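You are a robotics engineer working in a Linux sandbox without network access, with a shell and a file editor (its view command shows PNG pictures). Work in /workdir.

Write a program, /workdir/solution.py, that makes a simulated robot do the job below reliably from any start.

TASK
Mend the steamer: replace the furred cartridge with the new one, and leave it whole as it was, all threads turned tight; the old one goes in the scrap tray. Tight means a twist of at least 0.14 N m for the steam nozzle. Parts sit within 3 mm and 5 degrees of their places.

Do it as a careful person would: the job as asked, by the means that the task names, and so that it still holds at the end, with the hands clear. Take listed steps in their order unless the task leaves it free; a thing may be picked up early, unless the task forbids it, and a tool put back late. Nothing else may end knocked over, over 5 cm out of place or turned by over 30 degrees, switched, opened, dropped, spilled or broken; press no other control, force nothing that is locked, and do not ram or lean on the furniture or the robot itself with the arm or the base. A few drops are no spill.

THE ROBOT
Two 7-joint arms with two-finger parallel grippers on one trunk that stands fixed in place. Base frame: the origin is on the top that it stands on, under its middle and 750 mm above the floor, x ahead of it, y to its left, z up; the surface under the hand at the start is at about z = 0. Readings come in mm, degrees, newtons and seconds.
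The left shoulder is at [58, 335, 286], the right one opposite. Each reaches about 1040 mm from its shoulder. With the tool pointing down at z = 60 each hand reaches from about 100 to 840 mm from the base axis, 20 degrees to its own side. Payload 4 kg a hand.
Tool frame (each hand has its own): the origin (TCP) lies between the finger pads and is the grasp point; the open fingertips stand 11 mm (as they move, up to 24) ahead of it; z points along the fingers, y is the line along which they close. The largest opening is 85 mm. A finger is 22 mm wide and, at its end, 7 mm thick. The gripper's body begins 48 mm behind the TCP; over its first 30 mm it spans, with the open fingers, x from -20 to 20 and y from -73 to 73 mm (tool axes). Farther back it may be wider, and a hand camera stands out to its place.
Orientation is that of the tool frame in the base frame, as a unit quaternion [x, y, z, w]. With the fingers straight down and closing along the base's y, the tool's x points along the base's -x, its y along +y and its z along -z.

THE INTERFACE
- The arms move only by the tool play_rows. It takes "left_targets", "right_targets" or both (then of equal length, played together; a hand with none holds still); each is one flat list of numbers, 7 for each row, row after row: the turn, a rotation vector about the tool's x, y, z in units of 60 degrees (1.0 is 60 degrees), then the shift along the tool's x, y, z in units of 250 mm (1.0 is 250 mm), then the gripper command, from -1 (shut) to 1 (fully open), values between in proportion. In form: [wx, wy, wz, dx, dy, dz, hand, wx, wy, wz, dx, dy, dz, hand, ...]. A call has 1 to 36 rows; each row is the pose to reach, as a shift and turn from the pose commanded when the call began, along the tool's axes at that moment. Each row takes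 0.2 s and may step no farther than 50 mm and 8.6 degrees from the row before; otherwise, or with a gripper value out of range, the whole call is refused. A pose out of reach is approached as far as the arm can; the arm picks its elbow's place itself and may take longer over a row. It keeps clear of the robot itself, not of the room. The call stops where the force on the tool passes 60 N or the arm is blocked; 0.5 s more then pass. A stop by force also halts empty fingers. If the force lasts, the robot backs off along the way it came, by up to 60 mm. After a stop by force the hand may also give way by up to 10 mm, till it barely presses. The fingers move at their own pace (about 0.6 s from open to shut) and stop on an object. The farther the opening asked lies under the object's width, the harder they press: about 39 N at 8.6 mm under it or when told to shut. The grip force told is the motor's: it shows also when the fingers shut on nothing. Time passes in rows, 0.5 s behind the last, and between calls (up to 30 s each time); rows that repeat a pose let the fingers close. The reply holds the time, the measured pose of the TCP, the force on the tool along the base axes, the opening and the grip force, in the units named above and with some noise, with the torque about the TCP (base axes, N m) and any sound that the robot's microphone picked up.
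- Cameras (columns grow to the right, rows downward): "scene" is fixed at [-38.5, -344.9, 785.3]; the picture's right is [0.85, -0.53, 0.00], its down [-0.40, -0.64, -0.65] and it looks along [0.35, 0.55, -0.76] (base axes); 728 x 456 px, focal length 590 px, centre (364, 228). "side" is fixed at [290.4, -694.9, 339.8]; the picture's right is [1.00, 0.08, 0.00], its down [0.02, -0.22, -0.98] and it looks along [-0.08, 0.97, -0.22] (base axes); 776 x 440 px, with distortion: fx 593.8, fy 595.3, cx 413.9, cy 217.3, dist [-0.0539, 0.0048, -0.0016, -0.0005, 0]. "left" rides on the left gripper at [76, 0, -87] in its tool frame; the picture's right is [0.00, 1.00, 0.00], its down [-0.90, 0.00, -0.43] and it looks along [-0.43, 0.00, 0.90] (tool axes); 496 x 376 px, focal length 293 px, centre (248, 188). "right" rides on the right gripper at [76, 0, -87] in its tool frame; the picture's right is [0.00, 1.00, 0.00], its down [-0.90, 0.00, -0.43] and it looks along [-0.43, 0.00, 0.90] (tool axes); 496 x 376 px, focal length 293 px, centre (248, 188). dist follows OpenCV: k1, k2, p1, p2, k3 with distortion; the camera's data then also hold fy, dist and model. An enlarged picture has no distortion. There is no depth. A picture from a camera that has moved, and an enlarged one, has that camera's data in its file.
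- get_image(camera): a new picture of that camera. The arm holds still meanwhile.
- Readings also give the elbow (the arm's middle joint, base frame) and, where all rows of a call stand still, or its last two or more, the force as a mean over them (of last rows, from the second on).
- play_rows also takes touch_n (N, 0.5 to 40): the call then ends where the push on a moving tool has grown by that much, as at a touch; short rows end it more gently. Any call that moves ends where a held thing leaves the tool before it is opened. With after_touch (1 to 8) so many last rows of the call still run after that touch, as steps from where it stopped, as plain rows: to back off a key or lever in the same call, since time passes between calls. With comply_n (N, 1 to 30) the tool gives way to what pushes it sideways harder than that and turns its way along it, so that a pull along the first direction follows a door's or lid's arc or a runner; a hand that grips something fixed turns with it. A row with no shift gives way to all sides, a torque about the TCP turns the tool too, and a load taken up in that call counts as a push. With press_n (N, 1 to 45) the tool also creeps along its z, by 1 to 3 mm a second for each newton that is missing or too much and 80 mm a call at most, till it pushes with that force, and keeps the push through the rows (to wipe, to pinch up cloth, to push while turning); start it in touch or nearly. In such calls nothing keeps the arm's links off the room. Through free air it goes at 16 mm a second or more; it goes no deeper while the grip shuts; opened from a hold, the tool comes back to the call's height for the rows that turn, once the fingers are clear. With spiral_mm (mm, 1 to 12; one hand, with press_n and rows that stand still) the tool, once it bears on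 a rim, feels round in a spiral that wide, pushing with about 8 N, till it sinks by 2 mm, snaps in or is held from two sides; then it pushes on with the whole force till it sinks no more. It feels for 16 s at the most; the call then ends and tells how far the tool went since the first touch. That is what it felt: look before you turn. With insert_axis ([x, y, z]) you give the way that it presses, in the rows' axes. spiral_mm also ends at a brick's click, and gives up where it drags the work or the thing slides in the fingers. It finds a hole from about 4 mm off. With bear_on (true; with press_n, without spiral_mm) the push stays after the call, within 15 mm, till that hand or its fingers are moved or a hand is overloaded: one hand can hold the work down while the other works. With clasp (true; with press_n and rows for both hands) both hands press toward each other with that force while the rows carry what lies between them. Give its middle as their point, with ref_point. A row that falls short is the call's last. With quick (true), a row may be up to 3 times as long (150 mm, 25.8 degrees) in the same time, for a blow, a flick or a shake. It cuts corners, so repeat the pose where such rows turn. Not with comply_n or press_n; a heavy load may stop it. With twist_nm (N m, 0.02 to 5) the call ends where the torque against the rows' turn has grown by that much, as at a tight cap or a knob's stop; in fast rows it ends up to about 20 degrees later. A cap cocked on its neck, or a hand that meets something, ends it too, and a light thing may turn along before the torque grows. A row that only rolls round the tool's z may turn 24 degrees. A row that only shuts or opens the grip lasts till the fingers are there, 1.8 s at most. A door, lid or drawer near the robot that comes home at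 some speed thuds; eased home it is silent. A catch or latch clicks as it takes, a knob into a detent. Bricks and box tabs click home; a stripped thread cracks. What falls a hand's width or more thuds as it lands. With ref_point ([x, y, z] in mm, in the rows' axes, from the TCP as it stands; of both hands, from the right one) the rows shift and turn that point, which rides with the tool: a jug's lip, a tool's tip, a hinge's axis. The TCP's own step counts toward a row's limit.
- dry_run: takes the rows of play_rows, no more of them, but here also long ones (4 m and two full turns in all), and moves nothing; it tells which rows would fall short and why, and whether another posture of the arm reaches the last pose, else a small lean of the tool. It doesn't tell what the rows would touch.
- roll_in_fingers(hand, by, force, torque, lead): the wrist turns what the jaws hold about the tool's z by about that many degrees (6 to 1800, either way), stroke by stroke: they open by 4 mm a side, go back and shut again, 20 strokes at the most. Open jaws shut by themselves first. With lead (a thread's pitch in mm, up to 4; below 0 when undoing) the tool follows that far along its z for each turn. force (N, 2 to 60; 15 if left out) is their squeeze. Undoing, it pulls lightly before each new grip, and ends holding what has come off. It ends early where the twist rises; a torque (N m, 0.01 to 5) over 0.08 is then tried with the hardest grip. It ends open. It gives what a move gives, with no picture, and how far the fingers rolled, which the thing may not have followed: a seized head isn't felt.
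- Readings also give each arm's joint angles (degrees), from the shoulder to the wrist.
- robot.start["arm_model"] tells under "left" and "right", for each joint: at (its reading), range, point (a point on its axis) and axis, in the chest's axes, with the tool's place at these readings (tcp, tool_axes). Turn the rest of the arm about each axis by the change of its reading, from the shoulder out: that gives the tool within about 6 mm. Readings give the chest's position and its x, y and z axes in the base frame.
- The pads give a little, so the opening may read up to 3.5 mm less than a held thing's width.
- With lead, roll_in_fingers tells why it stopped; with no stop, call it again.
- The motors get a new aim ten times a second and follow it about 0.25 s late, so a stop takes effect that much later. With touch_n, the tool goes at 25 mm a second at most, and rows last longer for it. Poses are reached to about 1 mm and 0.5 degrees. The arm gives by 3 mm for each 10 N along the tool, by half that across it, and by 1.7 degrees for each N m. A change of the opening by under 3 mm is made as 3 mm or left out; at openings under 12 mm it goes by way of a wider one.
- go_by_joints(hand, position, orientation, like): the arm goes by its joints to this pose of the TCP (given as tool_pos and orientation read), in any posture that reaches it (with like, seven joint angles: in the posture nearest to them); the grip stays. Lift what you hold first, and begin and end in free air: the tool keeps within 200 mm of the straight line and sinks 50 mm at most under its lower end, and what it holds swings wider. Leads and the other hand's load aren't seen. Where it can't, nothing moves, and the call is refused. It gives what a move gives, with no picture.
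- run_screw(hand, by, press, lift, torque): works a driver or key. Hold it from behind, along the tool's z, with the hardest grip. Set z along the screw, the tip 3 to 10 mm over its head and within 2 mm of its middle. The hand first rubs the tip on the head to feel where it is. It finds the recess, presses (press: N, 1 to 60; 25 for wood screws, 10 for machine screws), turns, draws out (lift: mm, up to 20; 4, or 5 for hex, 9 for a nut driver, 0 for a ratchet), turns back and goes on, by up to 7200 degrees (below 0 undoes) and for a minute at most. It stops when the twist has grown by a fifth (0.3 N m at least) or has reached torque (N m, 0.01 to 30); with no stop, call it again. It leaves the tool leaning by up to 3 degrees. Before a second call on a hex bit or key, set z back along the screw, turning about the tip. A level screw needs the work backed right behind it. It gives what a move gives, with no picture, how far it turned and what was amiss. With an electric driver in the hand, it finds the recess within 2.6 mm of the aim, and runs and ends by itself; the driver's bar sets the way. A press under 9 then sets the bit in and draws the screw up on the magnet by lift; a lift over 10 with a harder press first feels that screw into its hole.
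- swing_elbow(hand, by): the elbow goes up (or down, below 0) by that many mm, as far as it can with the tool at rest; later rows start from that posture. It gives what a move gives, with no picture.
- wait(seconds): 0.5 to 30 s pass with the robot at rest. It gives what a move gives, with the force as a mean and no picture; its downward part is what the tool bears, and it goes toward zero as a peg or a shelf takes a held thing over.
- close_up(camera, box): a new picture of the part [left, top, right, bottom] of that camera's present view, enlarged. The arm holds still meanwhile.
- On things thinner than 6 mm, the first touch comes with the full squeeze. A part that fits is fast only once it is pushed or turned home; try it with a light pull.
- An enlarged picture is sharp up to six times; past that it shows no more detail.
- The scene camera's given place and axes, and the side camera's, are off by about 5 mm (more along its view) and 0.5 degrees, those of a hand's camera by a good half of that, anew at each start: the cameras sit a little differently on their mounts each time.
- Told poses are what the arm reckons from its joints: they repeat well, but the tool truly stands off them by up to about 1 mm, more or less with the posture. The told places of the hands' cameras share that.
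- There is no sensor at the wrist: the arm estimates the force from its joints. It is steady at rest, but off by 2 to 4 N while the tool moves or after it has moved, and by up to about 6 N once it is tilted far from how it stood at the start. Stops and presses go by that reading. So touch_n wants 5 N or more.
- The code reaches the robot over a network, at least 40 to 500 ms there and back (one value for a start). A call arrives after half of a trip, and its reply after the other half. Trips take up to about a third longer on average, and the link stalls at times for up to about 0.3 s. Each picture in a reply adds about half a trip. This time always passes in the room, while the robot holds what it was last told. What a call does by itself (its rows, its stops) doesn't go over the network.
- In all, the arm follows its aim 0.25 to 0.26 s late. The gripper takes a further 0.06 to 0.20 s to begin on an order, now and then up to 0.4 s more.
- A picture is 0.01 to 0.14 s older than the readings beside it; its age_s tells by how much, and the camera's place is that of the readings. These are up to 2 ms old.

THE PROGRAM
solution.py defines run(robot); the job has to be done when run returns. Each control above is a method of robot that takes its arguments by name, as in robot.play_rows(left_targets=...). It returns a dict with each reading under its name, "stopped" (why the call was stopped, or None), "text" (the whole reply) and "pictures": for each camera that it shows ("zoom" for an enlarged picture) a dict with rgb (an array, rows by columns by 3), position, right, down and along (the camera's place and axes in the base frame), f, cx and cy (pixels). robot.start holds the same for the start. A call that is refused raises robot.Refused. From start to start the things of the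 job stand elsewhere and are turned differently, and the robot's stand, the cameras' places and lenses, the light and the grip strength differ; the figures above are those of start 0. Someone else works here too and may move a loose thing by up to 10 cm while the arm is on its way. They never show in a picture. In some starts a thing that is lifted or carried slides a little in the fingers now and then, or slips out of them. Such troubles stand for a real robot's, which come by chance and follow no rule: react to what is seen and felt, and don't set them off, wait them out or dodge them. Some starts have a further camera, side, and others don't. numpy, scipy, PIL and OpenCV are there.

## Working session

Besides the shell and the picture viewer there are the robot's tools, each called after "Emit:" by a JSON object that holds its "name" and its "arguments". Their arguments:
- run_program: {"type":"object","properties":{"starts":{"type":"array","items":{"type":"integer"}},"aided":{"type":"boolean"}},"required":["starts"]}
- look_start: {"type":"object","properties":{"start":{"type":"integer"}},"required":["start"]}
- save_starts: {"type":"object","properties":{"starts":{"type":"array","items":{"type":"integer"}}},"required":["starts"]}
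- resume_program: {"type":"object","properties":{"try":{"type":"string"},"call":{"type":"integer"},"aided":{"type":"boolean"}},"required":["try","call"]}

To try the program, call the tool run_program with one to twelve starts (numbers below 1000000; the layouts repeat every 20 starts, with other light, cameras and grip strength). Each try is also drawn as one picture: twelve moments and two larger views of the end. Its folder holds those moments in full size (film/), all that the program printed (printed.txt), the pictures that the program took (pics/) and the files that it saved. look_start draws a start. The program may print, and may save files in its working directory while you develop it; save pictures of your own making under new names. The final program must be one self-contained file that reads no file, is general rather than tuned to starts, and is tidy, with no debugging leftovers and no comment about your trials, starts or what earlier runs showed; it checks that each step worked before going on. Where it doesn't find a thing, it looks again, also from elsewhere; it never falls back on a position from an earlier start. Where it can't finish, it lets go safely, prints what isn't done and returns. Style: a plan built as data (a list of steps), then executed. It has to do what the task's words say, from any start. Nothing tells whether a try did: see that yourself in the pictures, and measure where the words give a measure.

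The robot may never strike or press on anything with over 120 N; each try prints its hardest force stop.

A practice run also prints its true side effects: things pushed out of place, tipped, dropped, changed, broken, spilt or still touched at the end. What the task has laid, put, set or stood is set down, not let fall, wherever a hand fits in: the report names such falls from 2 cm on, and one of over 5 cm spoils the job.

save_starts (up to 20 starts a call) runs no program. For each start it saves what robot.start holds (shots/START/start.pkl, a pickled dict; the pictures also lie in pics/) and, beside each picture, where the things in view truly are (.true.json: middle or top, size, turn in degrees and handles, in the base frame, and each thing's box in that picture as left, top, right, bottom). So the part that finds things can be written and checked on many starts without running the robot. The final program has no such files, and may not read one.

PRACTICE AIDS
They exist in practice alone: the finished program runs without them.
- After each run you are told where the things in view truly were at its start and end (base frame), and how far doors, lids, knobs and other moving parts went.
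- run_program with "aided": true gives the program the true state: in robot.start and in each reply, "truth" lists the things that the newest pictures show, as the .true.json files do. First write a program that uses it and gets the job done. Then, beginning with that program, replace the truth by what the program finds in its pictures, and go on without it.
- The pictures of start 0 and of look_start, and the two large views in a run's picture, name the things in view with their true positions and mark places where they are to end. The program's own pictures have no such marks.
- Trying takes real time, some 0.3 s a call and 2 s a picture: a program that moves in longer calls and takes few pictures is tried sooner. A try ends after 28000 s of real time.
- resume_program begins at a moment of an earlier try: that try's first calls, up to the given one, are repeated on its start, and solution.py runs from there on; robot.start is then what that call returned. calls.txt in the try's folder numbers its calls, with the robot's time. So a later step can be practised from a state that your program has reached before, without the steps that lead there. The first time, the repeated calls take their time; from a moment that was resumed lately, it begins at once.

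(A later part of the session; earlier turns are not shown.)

```bash
cd /workdir && cat dev/xlib.py dev/mk.sh dev/pr.sh dev/mont.py dev/t1.py; cat solution.py | tail -60
```

```text
import numpy as np, cv2
from scipy.spatial.transform import Rotation as Rot
np.set_printoptions(precision=2, suppress=True, linewidth=200)
DOWN = np.diag([-1.0, 1.0, -1.0])
def rz(d): return Rot.from_euler('z', d, degrees=True).as_matrix()
def rot(v): return Rot.from_rotvec(np.radians(v)).as_matrix()
def down(yaw=0, pitch=0): return rz(yaw) @ rot([0,pitch,0]) @ DOWN
def LOG(*a):
    open("log.txt","a").write(" ".join(map(str,a))+"\n")
class X:
    def __init__(s, robot):
        s.r = robot; s.last = robot.start; s.truth = {}; s.grip={'left':1,'right':1}
        s.take(robot.start)
        for h in s.grip:
            if s.last[h+'_grasp_force']>5: s.grip[h]=-1
            else: s.grip[h]=float(np.clip(s.last[h+'_grip_width']/42.5-1,-1,1))
    def take(s, rep):
        if 'left_tool_pos' in rep: s.last = rep
        for t in rep.get('truth') or []:
            if 'centre' in t: s.truth[t['name']] = t
        return rep
    def pos(s,h): return np.array(s.last[h+'_tool_pos'])
    def R(s,h): return Rot.from_quat(s.last[h+'_orientation']).as_matrix()
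    def show(s,h,tag=''):
        l=s.last
        extra=[x for x in l['text'].split('\n') if not x.startswith(('left_','right_','chest','time_s'))]
        LOG(f"#{s.r._n} {tag} t={l['time_s']} {h} p={l[h+'_tool_pos']} rv={Rot.from_matrix(s.R(h)@DOWN.T).as_rotvec(degrees=True)} F={l[h+'_contact_force']} T={l[h+'_wrist_torque']} w={l[h+'_grip_width']} g={l[h+'_grasp_force']} q={l[h+'_joint angles']} stop={l['stopped']} {extra}")
    def move(s,h,p=None,R=None,w=None,step=30,astep=7,hold=0,tag='',**kw):
        if w is not None: s.grip[h]=float(np.clip(w/42.5-1,-1,1))
        p0,R0=s.pos(h),s.R(h)
        p=p0 if p is None else np.array(p,float); R=R0 if R is None else R
        d=R0.T@(p-p0); rv=Rot.from_matrix(R0.T@R).as_rotvec(degrees=True)
        n=max(1,int(np.ceil(max(np.linalg.norm(d)/step,np.linalg.norm(rv)/astep))))
        if n+hold>36:
            f=(36-hold)/n*0.99
            s.move(h,p0+(p-p0)*f,R0@rot(rv*f),None,step,astep,0,tag,**kw)
            if s.last['stopped']: return s.last
            return s.move(h,p,R,None,step,astep,hold,tag,**kw)
        rows=[]
        for i in list(range(1,n+1))+[n]*hold:
            rows+=list(rv*i/n/60)+list(d*i/n/250)+[s.grip[h]]
        s.take(s.r.play_rows(**{h+'_targets':[float(x) for x in rows]},**kw))
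        s.show(h,tag)
        return s.last
    def by(s,h,d,**kw): return s.move(h,s.pos(h)+np.array(d,float),**kw)
    def pic(s,c):
        r=s.take(s.r.get_image(camera=c)); LOG("#",s.r._n,'pic',c); return r['pictures'][c]
    def zoom(s,c,box):
        r=s.take(s.r.close_up(camera=c,box=[int(b) for b in box])); LOG("#",s.r._n,'zoom',c); return r['pictures']['zoom']
    def zoom_at(s,c,p,half=80):
        cam=s.r.start['pictures'][c] if c in s.r.start.get('pictures',{}) and c in('scene','side') else s.pic(c)
        v=np.array(p)-cam['position']; z=v@cam['along']
        u=cam['cx']+cam['f']*(v@cam['right'])/z; w=cam['cy']+cam['f']*(v@cam['down'])/z
        r=half*cam['f']/z; H,W=cam['rgb'].shape[:2]
        return s.zoom(c,[max(0,u-r),max(0,w-r),min(W,u+r),min(H,w+r)])
    def tr(s,*names):
        for n in names or s.truth:
            t=s.truth.get(n)
            if t and 'size' in t: print('   T',n,t['centre'],t['size'],t['yaw'],t['tilt'],t['foot_top_z'])
    def call(s,name,h,**kw):
        s.take(getattr(s.r,name)(**kw)); s.show(h,name); return s.last
    def twist(s,h,ccw,dz=0,astep=20,hold=0,w=None,tag='',**kw):
        if w is not None: s.grip[h]=float(np.clip(w/42.5-1,-1,1))
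        n=int(np.ceil(abs(ccw)/astep)); rows=[]
        for i in list(range(1,n+1))+[n]*hold:
            rows+=[0,0,-ccw*i/n/60,0,0,-dz*i/n/250,s.grip[h]]
        s.take(s.r.play_rows(**{h+'_targets':[float(x) for x in rows]},**kw))
        s.show(h,'twist%g'%ccw)
        return s.last
#!/bin/bash
cat /workdir/dev/xlib.py - > /workdir/solution.py
#!/bin/bash
sed -e 's/"right joints allow[^"]*"//; s/"left joints allow[^"]*"//; s/the commanded pose now lies on the row.s line, as far along as the tool got//g; s/the force on the tool changed by as much as was asked/TOUCH/g; s/, "stopped in row[^"]*"//' /workdir/runs/$1*/log.txt | cut -c1-${2:-260}
import sys,cv2,numpy as np,glob,os
# mont.py cols width files...
cols=int(sys.argv[1]); W=int(sys.argv[2]); ims=[]
for f in sys.argv[3:]:
    im=cv2.imread(f); s=W/im.shape[1]; im=cv2.resize(im,None,fx=s,fy=s,interpolation=cv2.INTER_AREA if s<1 else cv2.INTER_CUBIC)
    cv2.putText(im,os.path.basename(f)[:-4],(4,14),0,0.5,(0,255,255),1); ims.append(im)
H=max(i.shape[0] for i in ims)
ims=[cv2.copyMakeBorder(i,0,H-i.shape[0],0,W-i.shape[1],0) for i in ims]
while len(ims)%cols: ims.append(ims[0]*0)
cv2.imwrite('/tmp/a.png',np.vstack([np.hstack(ims[k:k+cols]) for k in range(0,len(ims),cols)]))
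exec(open('p1_geometry.py').read()+open('p2_vision.py').read())
View.hidden=lambda s,p,a,b: np.zeros(len(p),bool)
import pickle,time
np.set_printoptions(precision=2,suppress=True)
def draw(v,shapes,pose):
    im=(255*(v.rgb/255)**0.6).astype(np.uint8)[:,:,::-1].copy()
    for sh in shapes:
        for p in v.project(sh.outline(v,pose,50)[0]): cv2.circle(im,tuple(np.round(p*8).astype(int)),6,(0,255,0),-1,shift=3)
    return im
ims=[]
for s in (22,28,34):
    D=pickle.load(open(f'../runs/012_start{s}/data.pkl','rb'))
    for tag,pic,tr,p,R,w in D:
        c=np.array(tr['cap steamer']['centre'])
        spec={'knob_a_z':([KNOB],52),'knob_b_z':([KNOB],52),'noz_z':([NOZZLE,NOZZLE_TIP],60),'neck_z':([NECK],0)}.get(tag)
        if not spec: continue
        v=View(pic); t=time.time()
        for sh in spec[0]:
            po,q=fit([v],[sh],Pose(at_height(c,spec[1])),ON_LEVEL)
            po3,q3=fit([v],[sh],po,UPRIGHT)
            print(s,tag,po.foot-at_height(c,spec[1]),round(q,2),po3.foot-at_height(c,spec[1]),round(q3,2),round(time.time()-t,2))
        if s!=22 and tag!='knob_b_z': ims.append(draw(v,spec[0],po)[38:338,98:398])
cv2.imwrite('/tmp/a.png',np.vstack([np.hstack(ims[k:k+3]) for k in (0,3)]))
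            f=(36-hold)/n*0.99
            s.move(h,p0+(p-p0)*f,R0@rot(rv*f),None,step,astep,0,tag,**kw)
            if s.last['stopped']: return s.last
            return s.move(h,p,R,None,step,astep,hold,tag,**kw)
        rows=[]
        for i in list(range(1,n+1))+[n]*hold:
            rows+=list(rv*i/n/60)+list(d*i/n/250)+[s.grip[h]]
        s.take(s.r.play_rows(**{h+'_targets':[float(x) for x in rows]},**kw))
        s.show(h,tag)
        return s.last
    def by(s,h,d,**kw): return s.move(h,s.pos(h)+np.array(d,float),**kw)
    def pic(s,c):
        r=s.take(s.r.get_image(camera=c)); LOG("#",s.r._n,'pic',c); return r['pictures'][c]
    def zoom(s,c,box):
        r=s.take(s.r.close_up(camera=c,box=[int(b) for b in box])); LOG("#",s.r._n,'zoom',c); return r['pictures']['zoom']
    def zoom_at(s,c,p,half=80):
        cam=s.r.start['pictures'][c] if c in s.r.start.get('pictures',{}) and c in('scene','side') else s.pic(c)
        v=np.array(p)-cam['position']; z=v@cam['along']
        u=cam['cx']+cam['f']*(v@cam['right'])/z; w=cam['cy']+cam['f']*(v@cam['down'])/z
        r=half*cam['f']/z; H,W=cam['rgb'].shape[:2]
        return s.zoom(c,[max(0,u-r),max(0,w-r),min(W,u+r),min(H,w+r)])
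    def tr(s,*names):
        for n in names or s.truth:
            t=s.truth.get(n)
            if t and 'size' in t: print('   T',n,t['centre'],t['size'],t['yaw'],t['tilt'],t['foot_top_z'])
    def call(s,name,h,**kw):
        s.take(getattr(s.r,name)(**kw)); s.show(h,name); return s.last
    def twist(s,h,ccw,dz=0,astep=20,hold=0,w=None,tag='',**kw):
        if w is not None: s.grip[h]=float(np.clip(w/42.5-1,-1,1))
        n=int(np.ceil(abs(ccw)/astep)); rows=[]
        for i in list(range(1,n+1))+[n]*hold:
            rows+=[0,0,-ccw*i/n/60,0,0,-dz*i/n/250,s.grip[h]]
        s.take(s.r.play_rows(**{h+'_targets':[float(x) for x in rows]},**kw))
        s.show(h,'twist%g'%ccw)
        return s.last
def run(robot):
    x=X(robot); h='right'
    x.move(h,w=72); x.by(h,[0,0,140]); x.twist(h,145)
    x.move(h,[305,-293,200],down(0),w=56); x.move(h,[305,-293,110],down(0),step=20); x.move(h,w=0)
    x.move(h,[305,-293,240],down(0))
    for off in (5,3,1.5,0):
        LOG('OFFSET',off)
        x.move(h,[276+off,-85,240 if off==5 else 185],down(0)); x.move(h,[276+off,-85,180],down(0))
        x.move(h,[276+off,-85,158],down(0),step=2,touch_n=8); x.pic('side'); LOG(x.truth['steam dome'])
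        for i in range(3): x.take(robot.play_rows(right_targets=[0,0,0,0,0,2/250,-1]*3)); x.show(h,'push')
        x.pic('side'); LOG(x.truth['steam dome'], x.truth['cap steamer'])
        if off: x.by(h,[0,0,20],step=4)
    x.move(h,w=56); x.by(h,[0,0,120])
    x.move(h,[250,-250,250],down(-90),w=50); x.zoom_at('side',[250,-250,330],130)
    x.move(h,[250,-250,250],down(0),w=50); x.zoom_at('side',[250,-250,330],130)
    # handover
    P=np.array([330,100,260.])
    x.move('left',[400,400,330],down(90))
    x.move(h,P,down(-90,45),w=34)
    a=-x.R(h)[:,0]; a=a*np.sign(a[2]); LOG(a,x.R(h))
    for d in (120,70,55,45,35): x.move('left',P+a*d,down(90,45) if (down(90,45)[:,2]@a)<-0.9 else down(90,-45),w=56)
    x.pic('left'); x.pic('scene')
    r=robot.dry_run(right_targets=[0,0,0,0,0,-0.5,0, 0,0,0,0,2,-0.5,0]); LOG(r)
    r=robot.dry_run(right_targets=[0,0,0,0,0,-0.2,0]); LOG(r)
    r=robot.dry_run(right_targets=[0,0,0,0,0,-0.5,0, 0,0,2,0,0,-0.5,0, 0,0,4,0,0,-0.5,0, 0,0,6,0,0,-0.5,0]); LOG(r)
```

```bash
cd /workdir && ls runs/012_start28/pics | head -80; ls shots/0 shots/0/* | head -30; cat shots/8/pics/000_scene.true.json 2>/dev/null | head -c 3000; python3 - <<'E'
import pickle,cv2,numpy as np
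D=pickle.load(open('/workdir/runs/012_start28/data.pkl','rb'))
for tag,pic,tr,p,R,w in D: print(tag,pic['rgb'].shape,np.round(p),round(pic['f']))
ims=[]
for s in (22,28,34):
    D=pickle.load(open(f'/workdir/runs/012_start{s}/data.pkl','rb'))
    d={t[0]:t for t in D}
    ims.append(np.hstack([d[k][1]['rgb'][:,:,::-1] for k in ('over1','over2','new')]))
cv2.imwrite('/tmp/a.png',np.vstack(ims))
E
```

```text
000_left.json
000_left.png
000_right.json
000_right.png
000_scene.json
000_scene.png
000_side.json
000_side.png
004_right.json
004_right.png
006_right.json
006_right.png
007_zoom.json
007_zoom.png
010_right.json
010_right.png
011_zoom.json
011_zoom.png
013_right.json
013_right.png
014_zoom.json
014_zoom.png
018_right.json
018_right.png
030_right.json
030_right.png
033_right.json
033_right.png
038_right.json
038_right.png
039_zoom.json
039_zoom.png
042_right.json
042_right.png
043_zoom.json
043_zoom.png
058_right.json
058_right.png
063_right.json
063_right.png
105_right.json
105_right.png
106_zoom.json
106_zoom.png
109_right.json
109_right.png
110_zoom.json
110_zoom.png
115_right.json
115_right.png
116_zoom.json
116_zoom.png
119_right.json
119_right.png
120_zoom.json
120_zoom.png
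137_right.json
137_right.png
139_right.json
139_right.png
145_right.json
145_right.png
147_right.json
147_right.png
148_zoom.json
148_zoom.png
149_right.json
149_right.png
150_zoom.json
150_zoom.png
153_right.json
153_right.png
154_zoom.json
154_zoom.png
156_right.json
156_right.png
157_zoom.json
157_zoom.png
shots/0/start.pkl

shots/0:
pics
start.pkl

shots/0/pics:
000_left.json
000_left.png
000_left.true.json
000_right.json
000_right.png
000_right.true.json
000_scene.json
000_scene.png
000_scene.true.json
000_side.json
000_side.png
000_side.true.json
{"time_s": 0.0, "things": [{"name": "cap steamer", "centre": [248.0, -69.0, 36.0], "size": [190.0, 190.0, 72.0], "yaw": -127.0, "tilt": 0, "foot_top_z": [0.0, 72.0], "box": [305, 290, 439, 384]}, {"name": "new cartridge", "centre": [299.0, 211.0, 33.0], "size": [34.0, 34.0, 70.0], "yaw": -58.0, "tilt": 54, "foot_top_z": [-7.0, 73.0], "box": [436, 199, 480, 226]}, {"name": "steam dome", "centre": [248.0, -69.0, 105.0], "size": [171.0, 171.0, 106.0], "yaw": -127.0, "tilt": 0, "foot_top_z": [52.0, 158.0], "box": [311, 246, 433, 357]}, {"name": "scrap tray", "top": [370.0, 256.0, 4.0], "size": [114.0, 94.0], "yaw": -85.0}, {"name": "cap steamer leaflet", "centre": [542.0, 85.0, 133.0], "size": [420.0, 193.0, 265.0], "yaw": -91.0, "tilt": 0, "foot_top_z": [0.0, 265.0], "box": [495, 105, 704, 456]}, {"name": "scrap tray", "centre": [370.0, 256.0, 15.0], "size": [120.0, 100.0, 30.0], "yaw": -85.0, "tilt": 0, "foot_top_z": [0.0, 30.0], "box": [468, 186, 533, 246]}, {"name": "box lid", "centre": [263.0, 508.0, 100.0], "size": [233.0, 367.0, 15.0], "yaw": -88.0, "tilt": 0, "foot_top_z": [92.0, 108.0], "box": [388, 68, 552, 143]}, {"name": "spray bottle trigger", "centre": [587.0, -451.0, 225.0], "handles": [[585.0, -444.0, 220.0]],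 "moves": "turns", "axis": [-0.94, -0.34, 0.0], "pivot": [589.0, -454.0, 248.0], "now": -0.0, "shut_open": [0.0, 20.0]}, {"name": "cartridge board", "centre": [225.0, 198.0, 12.0], "size": [80.0, 80.0, 24.0], "yaw": -92.0, "tilt": 0, "foot_top_z": [0.0, 24.0], "box": [386, 201, 438, 240]}, {"name": "baseball cap", "centre": [294.0, 505.0, 74.0], "corners": [[406.0, 532.0, 80.0], [156.0, 578.0, 38.0], [148.0, 456.0, 30.0], [373.0, 430.0, 60.0]], "top_z": 104.0, "own_corners": [[165.0, 584.0, 38.0], [165.0, 441.0, 27.0], [373.0, 430.0, 60.0], [370.0, 566.0, 82.0]], "lies_open": 0.71, "box": [417, 95, 553, 151]}, {"name": "storage box", "centre": [263.0, 508.0, 50.0], "size": [224.0, 358.0, 100.0], "yaw": -88.0, "tilt": 0, "foot_top_z": [0.0, 100.0], "box": [390, 71, 555, 177]}, {"name": "baseball cap", "centre": [272.0, 514.0, 49.0], "corners": [[355.0, 448.0, 26.0], [400.0, 607.0, 62.0], [115.0, 572.0, 19.0], [124.0, 437.0, 17.0]], "top_z": 100.0, "own_corners": [[123.0, 580.0, 15.0], [133.0, 430.0, 13.0], [343.0, 438.0, 15.0], [400.0, 607.0, 62.0]], "lies_open": 0.68, "box": [402, 108, 550, 166]}, {"name": "baseball cap", "centre": [269.0, 514.0, 46.0], "corners": [[350.0, 452.0, 25.0], [366.0, 575.0, 4.0], [124.0, 578.0, 8.0], [130.0, 439.0, 8.0]], "top_z": 95.0, "own_corners": [[133.0, 586.0, 6.0], [139.0, 432.0, 6.0], [347.0, 453.0, 14.0], [348.0, 589.0, 16.0]], "lies_open": 0.7}]}over1 (376, 496, 3) [342.   4. 432.] 293
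over2 (376, 496, 3) [341. 122. 378.] 293
over2_z (376, 496, 3) [341. 122. 378.] 1223
knob_b (376, 496, 3) [249. -70. 230.] 293
knob_b_z (376, 496, 3) [249. -70. 230.] 873
knob_a (376, 496, 3) [248. -69. 230.] 293
knob_a_z (376, 496, 3) [248. -69. 230.] 860
dome_held (376, 496, 3) [248. -70. 162.] 293
dome_held (376, 496, 3) [248. -68. 240.] 293
dome_held (376, 496, 3) [ 330. -273.  124.] 293
dome_parked (376, 496, 3) [ 330. -274.  191.] 293
dome_parked_z (376, 496, 3) [ 330. -274.  191.] 925
noz (376, 496, 3) [248. -68. 180.] 293
noz_z (376, 496, 3) [248. -68. 180.] 688
base_lift (376, 496, 3) [249. -69. 113.] 293
noz (376, 496, 3) [248. -68.  92.] 293
noz_held (376, 496, 3) [248. -68. 161.] 293
noz_held_z (376, 496, 3) [248. -68. 161.] 496
noz_held (376, 496, 3) [386. -48.  45.] 293
noz_held_z (376, 496, 3) [386. -48.  45.] 493
noz_parked (376, 496, 3) [387. -48. 112.] 293
noz_parked_z (376, 496, 3) [387. -48. 112.] 663
old (376, 496, 3) [248. -68. 169.] 293
old_z (376, 496, 3) [248. -68. 169.] 786
old_held (376, 496, 3) [248. -69. 170.] 293
old_held (376, 496, 3) [370. 256. 164.] 293
old_in (376, 496, 3) [369. 255. 165.] 293
neck (376, 496, 3) [249. -70. 171.] 293
neck_z (376, 496, 3) [249. -70. 171.] 834
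base (376, 496, 3) [249. -70. 171.] 293
base_z (376, 496, 3) [249. -70. 171.] 360
new (376, 496, 3) [299. 212. 170.] 293
new_z (376, 496, 3) [299. 212. 170.] 734
new (376, 496, 3) [298. 211. 169.] 293
new_z (376, 496, 3) [298. 211. 169.] 734
```

View /tmp/a.png

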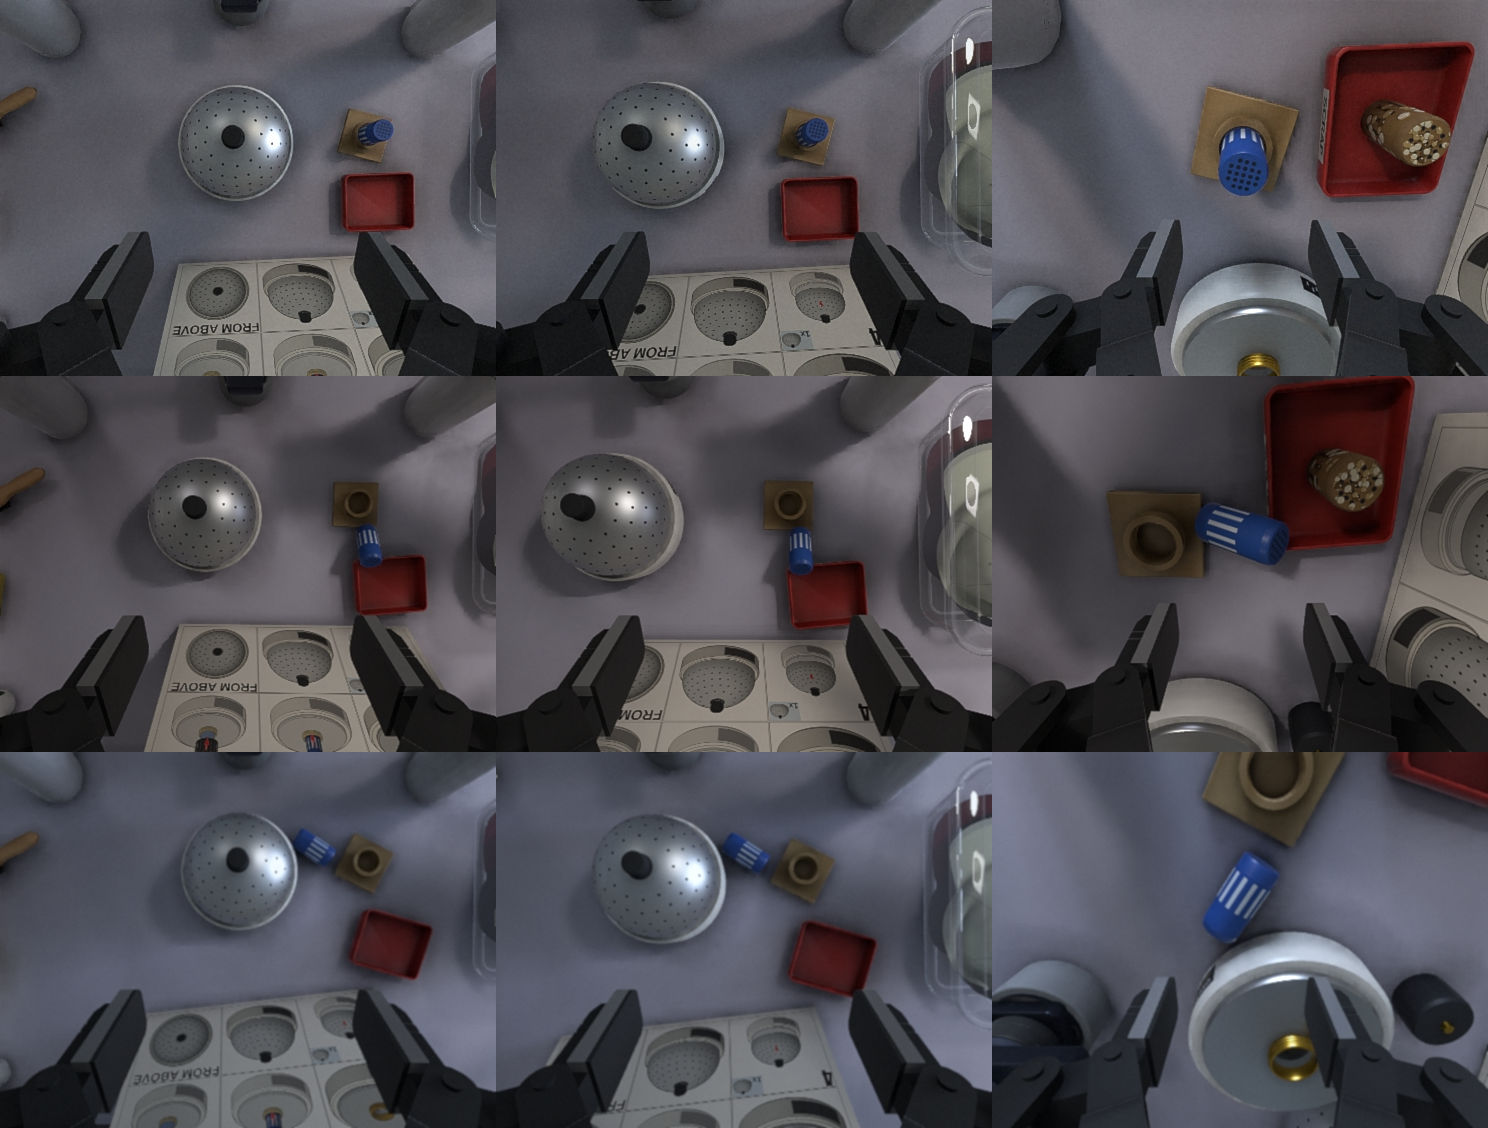

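```bash
cd /workdir && python3 - <<'E'
import pickle,cv2,numpy as np
D=pickle.load(open('/workdir/runs/012_start34/data.pkl','rb'))
ims=[]
for i,(tag,pic,tr,p,R,w) in enumerate(D):
    if tag in ('knob_a','dome_held','dome_parked','noz','noz_held','noz_parked','old','old_held','old_in','neck'):
        im=(255*(pic['rgb']/255)**0.7).astype(np.uint8)[:,:,::-1].copy()
        cv2.putText(im,f'{i} {tag} {np.round(p)}',(4,14),0,0.5,(0,255,255),1)
        ims.append(cv2.resize(im,None,fx=0.8,fy=0.8,interpolation=cv2.INTER_AREA))
while len(ims)%4: ims.append(ims[0]*0)
cv2.imwrite('/tmp/a.png',np.vstack([np.hstack(ims[k:k+4]) for k in range(0,len(ims),4)]))
E
python3 - <<'E'
import json,glob
for s in range(20):
    d={}
    for f in glob.glob(f'/workdir/shots/{s}/pics/*.true.json')+glob.glob(f'/workdir/shots/{s+20}/pics/*.true.json'):
        for t in json.load(open(f))['things']:
            if 'size' in t and 'centre' in t: d[t['name']]=t
    g=lambda n:(tuple(int(v) for v in d[n]['centre']),int(d[n]['yaw']),d[n]['tilt']) if n in d else None
    print(s,'st',g('cap steamer')[0][:2],'new',g('new cartridge'),'board',g('cartridge board'),'tray',g('scrap tray'),'leaf',g('cap steamer leaflet'))
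E
```

```text
0 st (276, -85) new ((242, 186, 43), -163, 0) board ((204, 167, 12), -118, 0) tray ((364, 285, 15), -85, 0) leaf ((553, 40, 133), -94, 0)
1 st (196, -19) new ((116, 237, 17), -85, 90) board ((225, 176, 12), -83, 0) tray ((315, 299, 15), -94, 0) leaf ((558, 91, 133), -90, 0)
2 st (261, -8) new ((243, 222, 43), -104, 0) board ((243, 222, 12), -104, 0) tray ((360, 241, 15), -88, 0) leaf ((562, 100, 133), -87, 0)
3 st (257, -61) new ((294, 150, 17), 85, 90) board ((197, 181, 12), -97, 0) tray ((367, 302, 15), -78, 0) leaf ((567, 41, 133), -93, 0)
4 st (313, -14) new ((256, 244, 43), 20, 0) board ((224, 216, 12), -93, 0) tray ((368, 268, 15), -85, 0) leaf ((569, 14, 133), -88, 0)
5 st (275, -15) new ((226, 261, 43), -95, 0) board ((189, 237, 12), -100, 0) tray ((356, 299, 15), -73, 0) leaf ((542, 64, 133), -90, 0)
6 st (226, 10) new ((252, 169, 17), -124, 90) board ((180, 228, 12), -124, 0) tray ((358, 285, 15), -73, 0) leaf ((570, -23, 133), -94, 0)
7 st (295, -56) new ((192, 238, 43), 153, 0) board ((231, 222, 12), -64, 0) tray ((377, 274, 15), -96, 0) leaf ((558, -30, 133), -96, 0)
8 st (248, -69) new ((299, 211, 33), -58, 54) board ((225, 198, 12), -92, 0) tray ((370, 256, 15), -85, 0) leaf ((542, 85, 133), -91, 0)
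9 st (230, 21) new ((184, 339, 43), 114, 0) board ((225, 320, 12), -76, 0) tray ((356, 359, 15), -84, 0) leaf ((571, 150, 133), -86, 0)
10 st (330, 21) new ((121, 244, 17), 82, 90) board ((216, 200, 12), -100, 0) tray ((341, 272, 15), -87, 0) leaf ((563, 71, 133), -91, 0)
11 st (268, -17) new ((247, 246, 43), -82, 0) board ((247, 246, 12), -82, 0) tray ((377, 283, 15), -76, 0) leaf ((568, 9, 133), -92, 0)
12 st (317, -69) new ((188, 111, 17), 29, 90) board ((176, 212, 12), -59, 0) tray ((336, 242, 15), -103, 0) leaf ((560, 15, 133), -90, 0)
13 st (216, -55) new ((201, 205, 43), 21, 0) board ((234, 230, 12), -82, 0) tray ((358, 294, 15), -95, 0) leaf ((550, 30, 133), -94, 0)
14 st (234, -9) new ((188, 118, 17), -33, 90) board ((213, 212, 12), -117, 0) tray ((356, 256, 15), -106, 0) leaf ((556, 34, 133), -84, 0)
15 st (250, -19) new ((169, 238, 35), -91, 0) board ((230, 206, 12), -98, 0) tray ((349, 267, 15), -82, 0) leaf ((555, 10, 133), -92, 0)
16 st (291, -40) new ((237, 292, 17), 169, 90) board ((201, 190, 12), -99, 0) tray ((346, 290, 15), -78, 0) leaf ((546, 98, 133), -95, 0)
17 st (281, -43) new ((264, 249, 43), -88, 0) board ((226, 229, 12), -107, 0) tray ((370, 255, 15), -97, 0) leaf ((547, 1, 133), -88, 0)
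18 st (245, -17) new ((254, 120, 17), 38, 90) board ((168, 169, 12), -53, 0) tray ((307, 303, 15), -73, 0) leaf ((569, -20, 133), -95, 0)
19 st (233, -83) new ((227, 298, 17), -3, 90) board ((204, 207, 12), -94, 0) tray ((340, 298, 15), -86, 0) leaf ((543, -15, 133), -90, 0)
```

View /tmp/a.png

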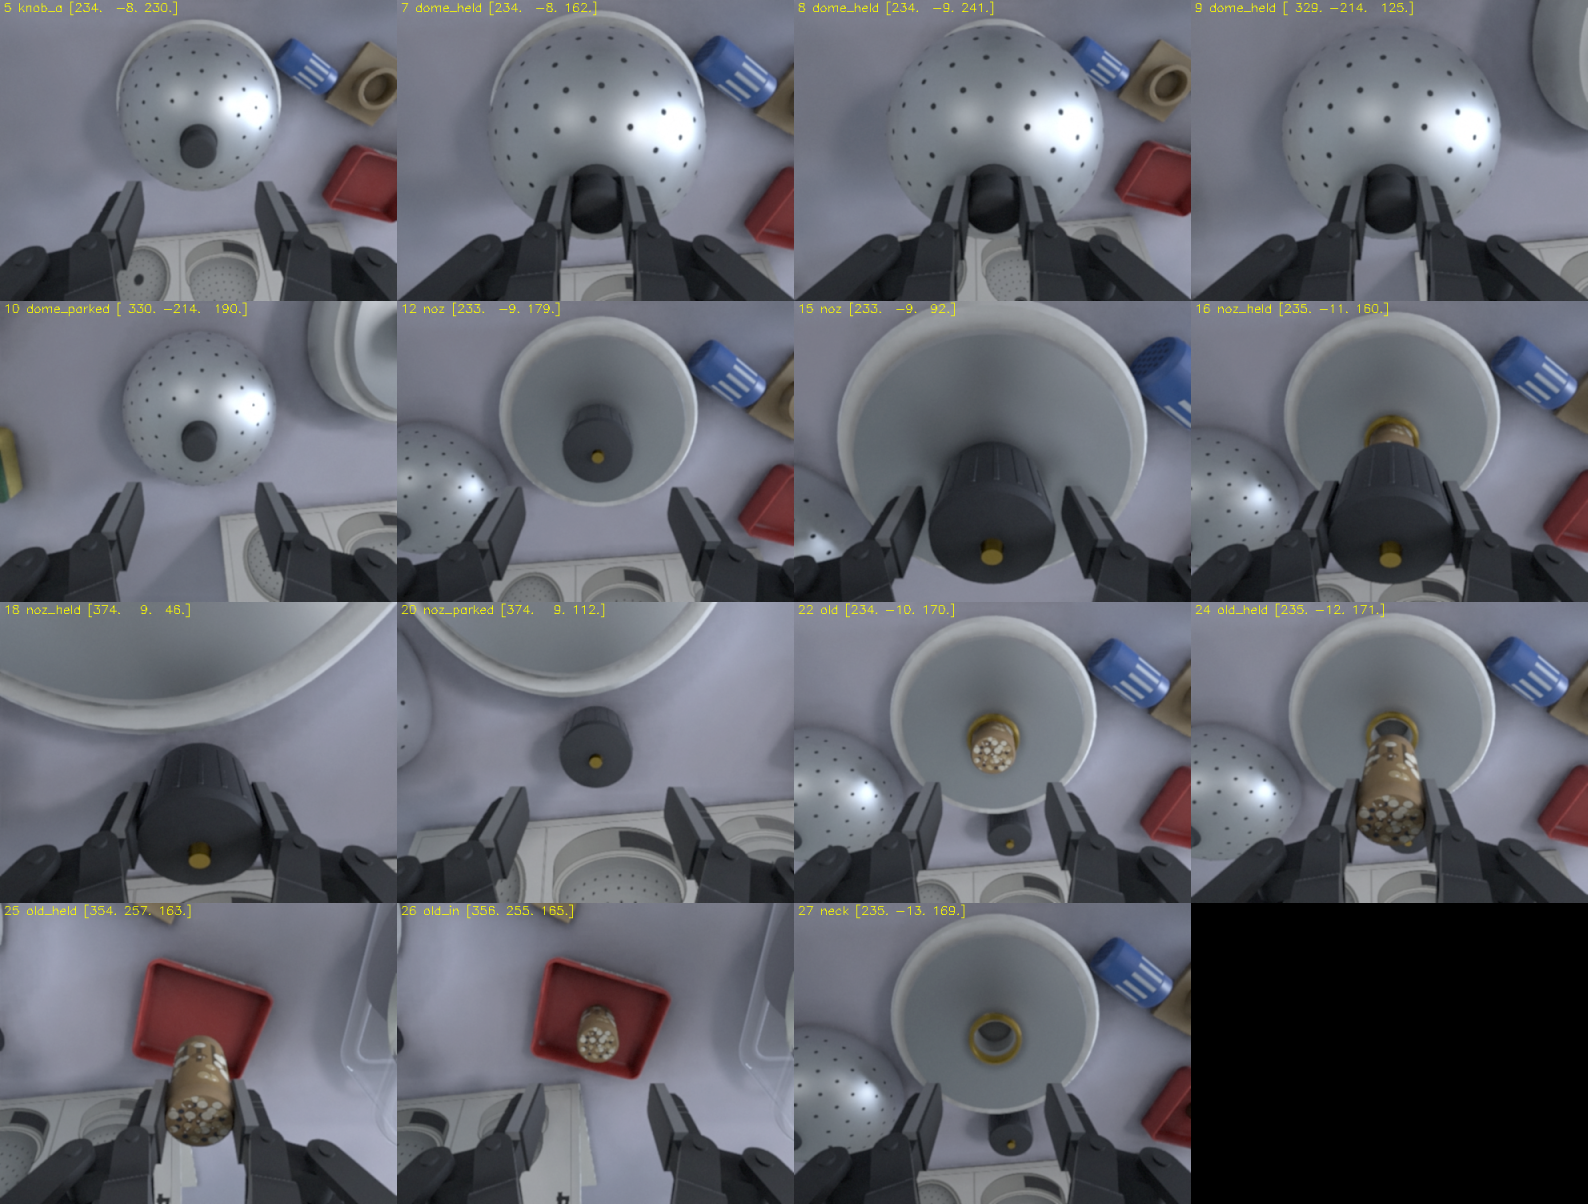

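```bash
cd /workdir && df -h . | tail -1; nproc; python3 - <<'E'
import pickle,numpy as np,json,glob
np.set_printoptions(precision=1,suppress=True,linewidth=200)
S=[pickle.load(open(f'shots/{s}/start.pkl','rb')) for s in range(40)]
s=S[0]; print(list(s.keys())); print(s['arm_model']['right'])
for h in ('left','right'):
    P=np.array([s[h+'_tool_pos'] for s in S]); Q=np.array([s[h+'_joint angles'] for s in S]); O=np.array([s[h+'_orientation'] for s in S])
    print(h,P.min(0),P.max(0),Q.min(0),Q.max(0),np.abs(O).min(0),np.abs(O).max(0))
    print([round(s['pictures'][h]['f']) for s in S], set(s['pictures'][h]['rgb'].shape for s in S))
print(np.array([s['chest position'] for s in S]).min(0),np.array([s['chest position'] for s in S]).max(0))
print({k:v for k,v in S[0]['pictures']['right'].items() if k!='rgb'})
z=set()
for k in range(40):
    for f in glob.glob(f'shots/{k}/pics/*.true.json'):
        for t in json.load(open(f))['things']:
            if t['name']=='cap steamer': z.add(tuple(t['foot_top_z']))
print(z)
E
cat runs/013_start0/calls.txt | head -5; grep -n heard runs/013_start0/log.txt | cut -c1-400 | head
```

```text
/dev/vda        252G  1.8G   80G   3% /
2
['stopped', 'text', 'time_s', 'left_tool_pos', 'left_orientation', 'left_contact_force', 'left_wrist_torque', 'left_grip_width', 'left_grasp_force', 'left_joint angles', 'left_elbow', 'right_tool_pos', 'right_orientation', 'right_contact_force', 'right_wrist_torque', 'right_grip_width', 'right_grasp_force', 'right_joint angles', 'right_elbow', 'chest position', 'chest axes', 'pictures', 'arm_model']
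{'at': [10.21, 7.37, -27.8, 88.31, 3.45, 85.16, 141.86], 'range': [[-175.0, 175.0], [-126.0, 126.0], [-175.0, 175.0], [2.0, 145.0], [-175.0, 175.0], [-117.0, 117.0], [-175.0, 175.0]], 'point': [[60.0, -330.0, -128.3], [61.0, -335.3, 0.0], [88.6, -336.8, 208.7], [111.3, -327.0, 417.7], [270.8, -193.8, 400.5], [353.8, -128.5, 391.6], [353.7, -128.3, 224.2]], 'axis': [[0.0, 0.0, 1.0], [-0.1773, 0.9842, 0.0], [-0.1263, -0.0227, -0.9917], [-0.6121, 0.7885, 0.0598], [-0.7841, -0.615, 0.0841], [-0.6172, 0.7868, -0.0001], [-0.0003, 0.0, 1.0]], 'slides': [False, False, False, False, False, False, False], 'tcp': [353.8, -128.3, 82.1], 'tool_axes': [[-1.0, 0.0006, -0.0003], [0.0006, 1.0, 0.0], [0.0003, 0.0, -1.0]]}
left [355.5 149.6 262. ] [542.9 507.8 369.7] [-129.8  -47.   -97.5   75.7  -40.8   74.  -157.9] [125.2  42.2  77.2 102.6  44.4 100.7 166.4] [0. 1. 0. 0.] [0. 1. 0. 0.]
[293, 293, 293, 293, 293, 293, 293, 293, 293, 293, 293, 293, 293, 293, 293, 293, 293, 293, 293, 293, 293, 293, 293, 293, 293, 293, 293, 293, 293, 293, 293, 293, 293, 293, 293, 293, 293, 293, 293, 293] {(376, 496, 3)}
right [ 353.3 -219.1  261. ] [500.3  44.7 369.9] [-22.6   7.3 -90.3  66.6  -0.8  70.8 103.9] [ 50.4  51.6   2.5  92.7  51.9  95.4 144.2] [0. 1. 0. 0.] [0. 1. 0. 0.]
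[293, 293, 293, 293, 293, 293, 293, 293, 293, 293, 293, 293, 293, 293, 293, 293, 293, 293, 293, 293, 293, 293, 293, 293, 293, 293, 293, 293, 293, 293, 293, 293, 293, 293, 293, 293, 293, 293, 293, 293] {(376, 496, 3)}
[ -0.2  -0.2 285.6] [  0.2   0.2 286.1]
{'position': array([ 277.2, -127.9,  454. ]), 'right': array([ 0.,  1., -0.]), 'down': array([0.9, 0. , 0.4]), 'along': array([ 0.4, -0. , -0.9]), 'f': 292.7, 'cx': 248.0, 'cy': 188.0, 'age_s': 0.025}
{(0.0, 72.0)}
1 1.5 s play_rows
2 1.6 s get_image
3 3.2 s play_rows
4 3.4 s get_image
5 5.0 s play_rows
55:#44  t=337.7 right p=[276.1, -84.7, 163.8] rv=[ 0.   -0.34 -0.23] F=[-1.9, 1.3, 0.7] T=[-0.09, -0.33, -0.03] w=56.0 g=0.1 q=[-4.7, 51.7, -93.0, 119.0, 54.7, 74.8, 69.4] stop=None ["right joints allow a turn about the tool's z of: [300.0, -130.0]", 'heard: snap']
```

```bash
cd /workdir && python3 - <<'E'
import pickle,numpy as np,json,glob
np.set_printoptions(precision=1,suppress=True,linewidth=200)
S=[pickle.load(open(f'shots/{s}/start.pkl','rb')) for s in range(40)]
for k,s in enumerate(S[:22]):
    print(k,np.round(s['left_tool_pos']),np.round(s['left_joint angles']),np.round(s['left_elbow']),'|',np.round(s['right_tool_pos']),np.round(s['right_joint angles']))
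print(S[0]['text']); print(S[0]['arm_model']['left'])
print(repr(S[0]['pictures']['right']['down'].tolist()))
E
tail -8 runs/013_start0/log.txt | cut -c1-900; grep -h "allow" runs/012_start22/log.txt | cut -c1-330 | head -5
```

```text
0 [519. 258. 283.] [-23.  32. -53.  81.  25.  79. 149.] [255. 421. 647.] | [ 354. -128.  368.] [ 10.   7. -28.  88.   4.  85. 142.]
1 [501. 377. 301.] [  28.   24.   52.   86.  -19.   80. -155.] [217. 254. 669.] | [374. -46. 300.] [ 35.  17.  -9.  88.   3.  75. 135.]
2 [457. 295. 326.] [-42.  26. -71.  87.  25.  84. 150.] [189. 458. 665.] | [ 362. -101.  359.] [ 21.  10. -20.  86.   3.  84. 139.]
3 [385. 252. 354.] [124. -29.  77.  96.  28.  90. 132.] [178. 489. 657.] | [364. -97. 346.] [ 25.  10. -15.  88.   3.  82. 140.]
4 [483. 400. 279.] [  29.   24.   56.   92.  -20.   76. -150.] [217. 252. 669.] | [456. -58. 276.] [ 24.  26. -16.  80.   7.  75. 140.]
5 [356. 292. 359.] [107. -27.  68. 100.  25.  90. 138.] [125. 505. 663.] | [454. -69. 370.] [ 23.  23. -17.  67.   7.  91. 141.]
6 [514. 415. 328.] [  27.   30.   65.   78.  -26.   88. -145.] [253. 240. 649.] | [376.  -7. 318.] [ 46.  20.   1.  80.  -0.  80. 135.]
7 [397. 232. 364.] [-20.   8. -42.  90.   6.  84. 158.] [109. 356. 703.] | [ 436. -146.  342.] [ -3.  19. -41.  82.  13.  84. 142.]
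8 [467. 278. 294.] [-36.  28. -67.  90.  26.  79. 147.] [212. 453. 659.] | [ 445. -117.  325.] [  6.  21. -34.  80.  12.  82. 140.]
9 [397. 371. 370.] [106. -32.  75.  93.  31.  95. 150.] [130. 533. 648.] | [374.  45. 299.] [ 50.  25.   1.  75.  -0.  79. 130.]
10 [373. 269. 327.] [125. -40.  68. 103.  37.  94. 120.] [222. 543. 611.] | [375. -28. 346.] [ 44.  17.   0.  79.  -0.  84. 136.]
11 [415. 352. 336.] [119. -46.  69.  96.  43. 101. 132.] [214. 586. 583.] | [372. -51. 335.] [ 35.  15.  -9.  84.   2.  81. 136.]
12 [435. 150. 311.] [  4.  18. -29.  87.   9.  77. 146.] [184. 327. 688.] | [ 422. -184.  345.] [-21.  19. -60.  86.  17.  84. 141.]
13 [403. 222. 348.] [-40.  27. -88.  90.  27.  88. 132.] [197. 459. 662.] | [453. -76. 281.] [ 19.  25. -22.  82.   9.  75. 139.]
14 [478. 407. 273.] [  29.   24.   57.   93.  -20.   74. -148.] [217. 254. 669.] | [457. -55. 271.] [ 26.  26. -14.  80.   6.  74. 140.]
15 [458. 293. 326.] [-41.  26. -71.  87.  25.  84. 150.] [190. 456. 666.] | [456. -59. 283.] [ 25.  26. -14.  79.   6.  76. 140.]
16 [468. 276. 333.] [-31.  22. -56.  84.  18.  83. 155.] [189. 416. 677.] | [ 441. -131.  284.] [  1.  22. -38.  88.  14.  74. 139.]
17 [393. 240. 351.] [-14.   6. -32.  93.   3.  82. 161.] [100. 346. 704.] | [ 362. -102.  352.] [ 21.  10. -19.  88.   3.  83. 140.]
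18 [506. 401. 278.] [  15.   23.   36.   87.  -14.   75. -158.] [223. 293. 672.] | [452. -85. 307.] [ 17.  23. -23.  79.   9.  79. 140.]
19 [408. 211. 314.] [-36.  29. -84.  94.  29.  83. 130.] [214. 456. 657.] | [ 500. -212.  266.] [-20.  33. -57.  85.  28.  77. 140.]
20 [404. 221. 334.] [-40.  28. -87.  92.  28.  86. 131.] [201. 461. 660.] | [ 498. -219.  304.] [-23.  32. -63.  81.  29.  84. 140.]
21 [502. 446. 347.] [  22.   27.   62.   76.  -24.   90. -143.] [246. 263. 657.] | [452. -80. 277.] [ -8.  52. -90.  82.  52.  95. 104.]
time_s: 0.0
left_tool_pos: [518.8, 257.8, 283.0]
left_orientation: [0.0, 1.0, -0.001, 0.001]
left_contact_force: [0.0, 0.0, 0.0]
left_wrist_torque: [0.0, 0.0, 0.0]
left_grip_width: 85.1
left_grasp_force: 0.1
left_joint angles: [-22.9, 31.5, -53.1, 81.4, 25.1, 79.4, 149.4]
left_elbow: [254.8, 421.1, 647.0]
right_tool_pos: [353.7, -128.4, 368.0]
right_orientation: [0.0, 1.0, 0.0, 0.0]
right_contact_force: [0.0, 0.0, 0.0]
right_wrist_torque: [0.0, 0.0, 0.0]
right_grip_width: 85.1
right_grasp_force: 0.1
right_joint angles: [10.2, 7.4, -27.8, 88.3, 3.5, 85.2, 141.9]
right_elbow: [111.1, -327.1, 702.9]
chest position: [-0.1, -0.1, 285.9]
chest axes: [[1.0, -0.0002, 0.0], [0.0002, 1.0, 0.0], [0.0, 0.0, 1.0]]
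{'at': [-22.89, 31.48, -53.07, 81.41, 25.09, 79.39, 149.37], 'range': [[-175.0, 175.0], [-126.0, 126.0], [-175.0, 175.0], [2.0, 145.0], [-175.0, 175.0], [-117.0, 117.0], [-175.0, 175.0]], 'point': [[60.0, 330.0, -128.3], [57.9, 335.0, 0.0], [156.6, 383.5, 179.5], [255.3, 421.1, 361.5], [429.1, 311.5, 326.1], [518.7, 258.3, 306.7], [518.7, 257.9, 139.3]], 'axis': [[0.0, 0.0, -1.0], [-0.3889, 0.9213, 0.0], [0.481, 0.2031, 0.8529], [0.3943, 0.8187, -0.4173], [0.8461, -0.5007, -0.1828], [0.5092, 0.8606, -0.0005], [0.0009, -0.0011, -1.0]], 'slides': [False, False, False, False, False, False, False], 'tcp': [518.9, 257.8, -2.8], 'tool_axes': [[-1.0, -0.0004, -0.0009], [-0.0004, 1.0, -0.0011], [0.0009, -0.0011, -1.0]]}
[0.9024, 0.0002, 0.431]
#54  t=357.8 left p=[329.4, 138.7, 299.4] rv=[-34.97  35.23  85.03] F=[3.7, -0.4, 4.4] T=[0.52, 0.21, -0.2] w=55.7 g=0.0 q=[-10.1, 2.7, -4.3, 124.0, -48.7, 68.6, 120.8] stop=None ["left joints allow a turn about the tool's z of: [50.0, -290.0]"]
#55  t=358.7 left p=[330.0, 132.5, 290.6] rv=[-35.48  35.09  84.72] F=[2.9, 0.1, 1.8] T=[0.16, 0.22, -0.24] w=55.7 g=0.0 q=[-9.6, 3.5, -4.9, 125.4, -50.2, 66.3, 122.4] stop=None ["left joints allow a turn about the tool's z of: [50.0, -290.0]"]
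#56  t=359.6 left p=[329.3, 124.4, 285.3] rv=[-34.97  35.23  85.03] F=[4.1, -1.9, 0.8] T=[0.26, 0.35, -0.31] w=55.7 g=0.0 q=[-8.4, 4.0, -5.8, 125.8, -50.8, 64.5, 121.5] stop=None ["left joints allow a turn about the tool's z of: [50.0, -290.0]"]
# 57 pic left
# 58 pic scene
{'stopped': None, 'text': 'right hand would fall short: row 2 (row 2: joint 4 at its end (1 is at the shoulder); short by 101.0 mm and 0.0 degrees; no clear posture reaches the last pose from here; it does with the tool turned by [0.0, -21.0, -21.0] degrees about the base axes)', 'right hand would fall short': 'row 2 (row 2: joint 4 at its end (1 is at the shoulder); short by 101.0 mm and 0.0 degrees; no clear posture reaches the last pose from here; it does with the tool turned by [0.0, -21.0, -21.0] degrees about the base axes)', 'truth': [{'name': 'cap steamer', 'centre': [276.0, -85.0, 36.0], 'size': [190.0, 190.0, 72.0], 'yaw': -104.0, 'tilt': 0, 'foot_top_z': [0.0, 72.0]}, {'name': 'steam nozzle', 'centre': [276.0, -85.0, 86.0], 'size': [55.0, 55.0, 51.0], 'yaw': -100.0, 'tilt': 0, 'foot_top_z': [60.0, 111.0]}, {'name': 'steam dome', 'centre': [276.0, -85.0, 106.0], 'size': [171.0,
{'stopped': None, 'text': 'every row is in reach', 'every row is in reach': '', 'truth': [{'name': 'cap steamer', 'centre': [276.0, -85.0, 36.0], 'size': [190.0, 190.0, 72.0], 'yaw': -104.0, 'tilt': 0, 'foot_top_z': [0.0, 72.0]}, {'name': 'steam nozzle', 'centre': [276.0, -85.0, 86.0], 'size': [55.0, 55.0, 51.0], 'yaw': -100.0, 'tilt': 0, 'foot_top_z': [60.0, 111.0]}, {'name': 'steam dome', 'centre': [276.0, -85.0, 106.0], 'size': [171.0, 171.0, 106.0], 'yaw': -103.0, 'tilt': 0, 'foot_top_z': [53.0, 159.0]}, {'name': 'furred cartridge', 'centre': [364.0, 285.0, 39.0], 'size': [34.0, 34.0, 70.0], 'yaw': -103.0, 'tilt':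 0, 'foot_top_z': [4.0, 74.0]}, {'name': 'scrap tray', 'top': [364.0, 285.0, 4.0], 'size': [114.0, 94.0], 'yaw': -85.0}, {'name': 'cap steamer leaflet', 'centre': [553.0, 40.0, 133.0], 'size': [420.0, 193.0, 265.0], 'yaw': -94.0, 'tilt': 0, 'foot_top_z': [0.0, 265.0]}, {'nam
{'stopped': None, 'text': 'right hand would fall short: row 4 (row 4: joint 7 at its end (1 is at the shoulder); short by 0.0 mm and 91.0 degrees; another posture of the arm reaches the last pose)', 'right hand would fall short': 'row 4 (row 4: joint 7 at its end (1 is at the shoulder); short by 0.0 mm and 91.0 degrees; another posture of the arm reaches the last pose)', 'truth': [{'name': 'cap steamer', 'centre': [276.0, -85.0, 36.0], 'size': [190.0, 190.0, 72.0], 'yaw': -104.0, 'tilt': 0, 'foot_top_z': [0.0, 72.0]}, {'name': 'steam nozzle', 'centre': [276.0, -85.0, 86.0], 'size': [55.0, 55.0, 51.0], 'yaw': -100.0, 'tilt': 0, 'foot_top_z': [60.0, 111.0]}, {'name': 'steam dome', 'centre': [276.0, -85.0, 106.0], 'size': [171.0, 171.0, 106.0], 'yaw': -103.0, 'tilt': 0, 'foot_top_z': [53.0, 159.0]}, {'name': 'furred cartridge', 'centre': [364.0, 285.0, 39.0], 'size': [34.0, 34.0, 70.0], 'yagrep: runs/012_start22/log.txt: No such file or directory
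```

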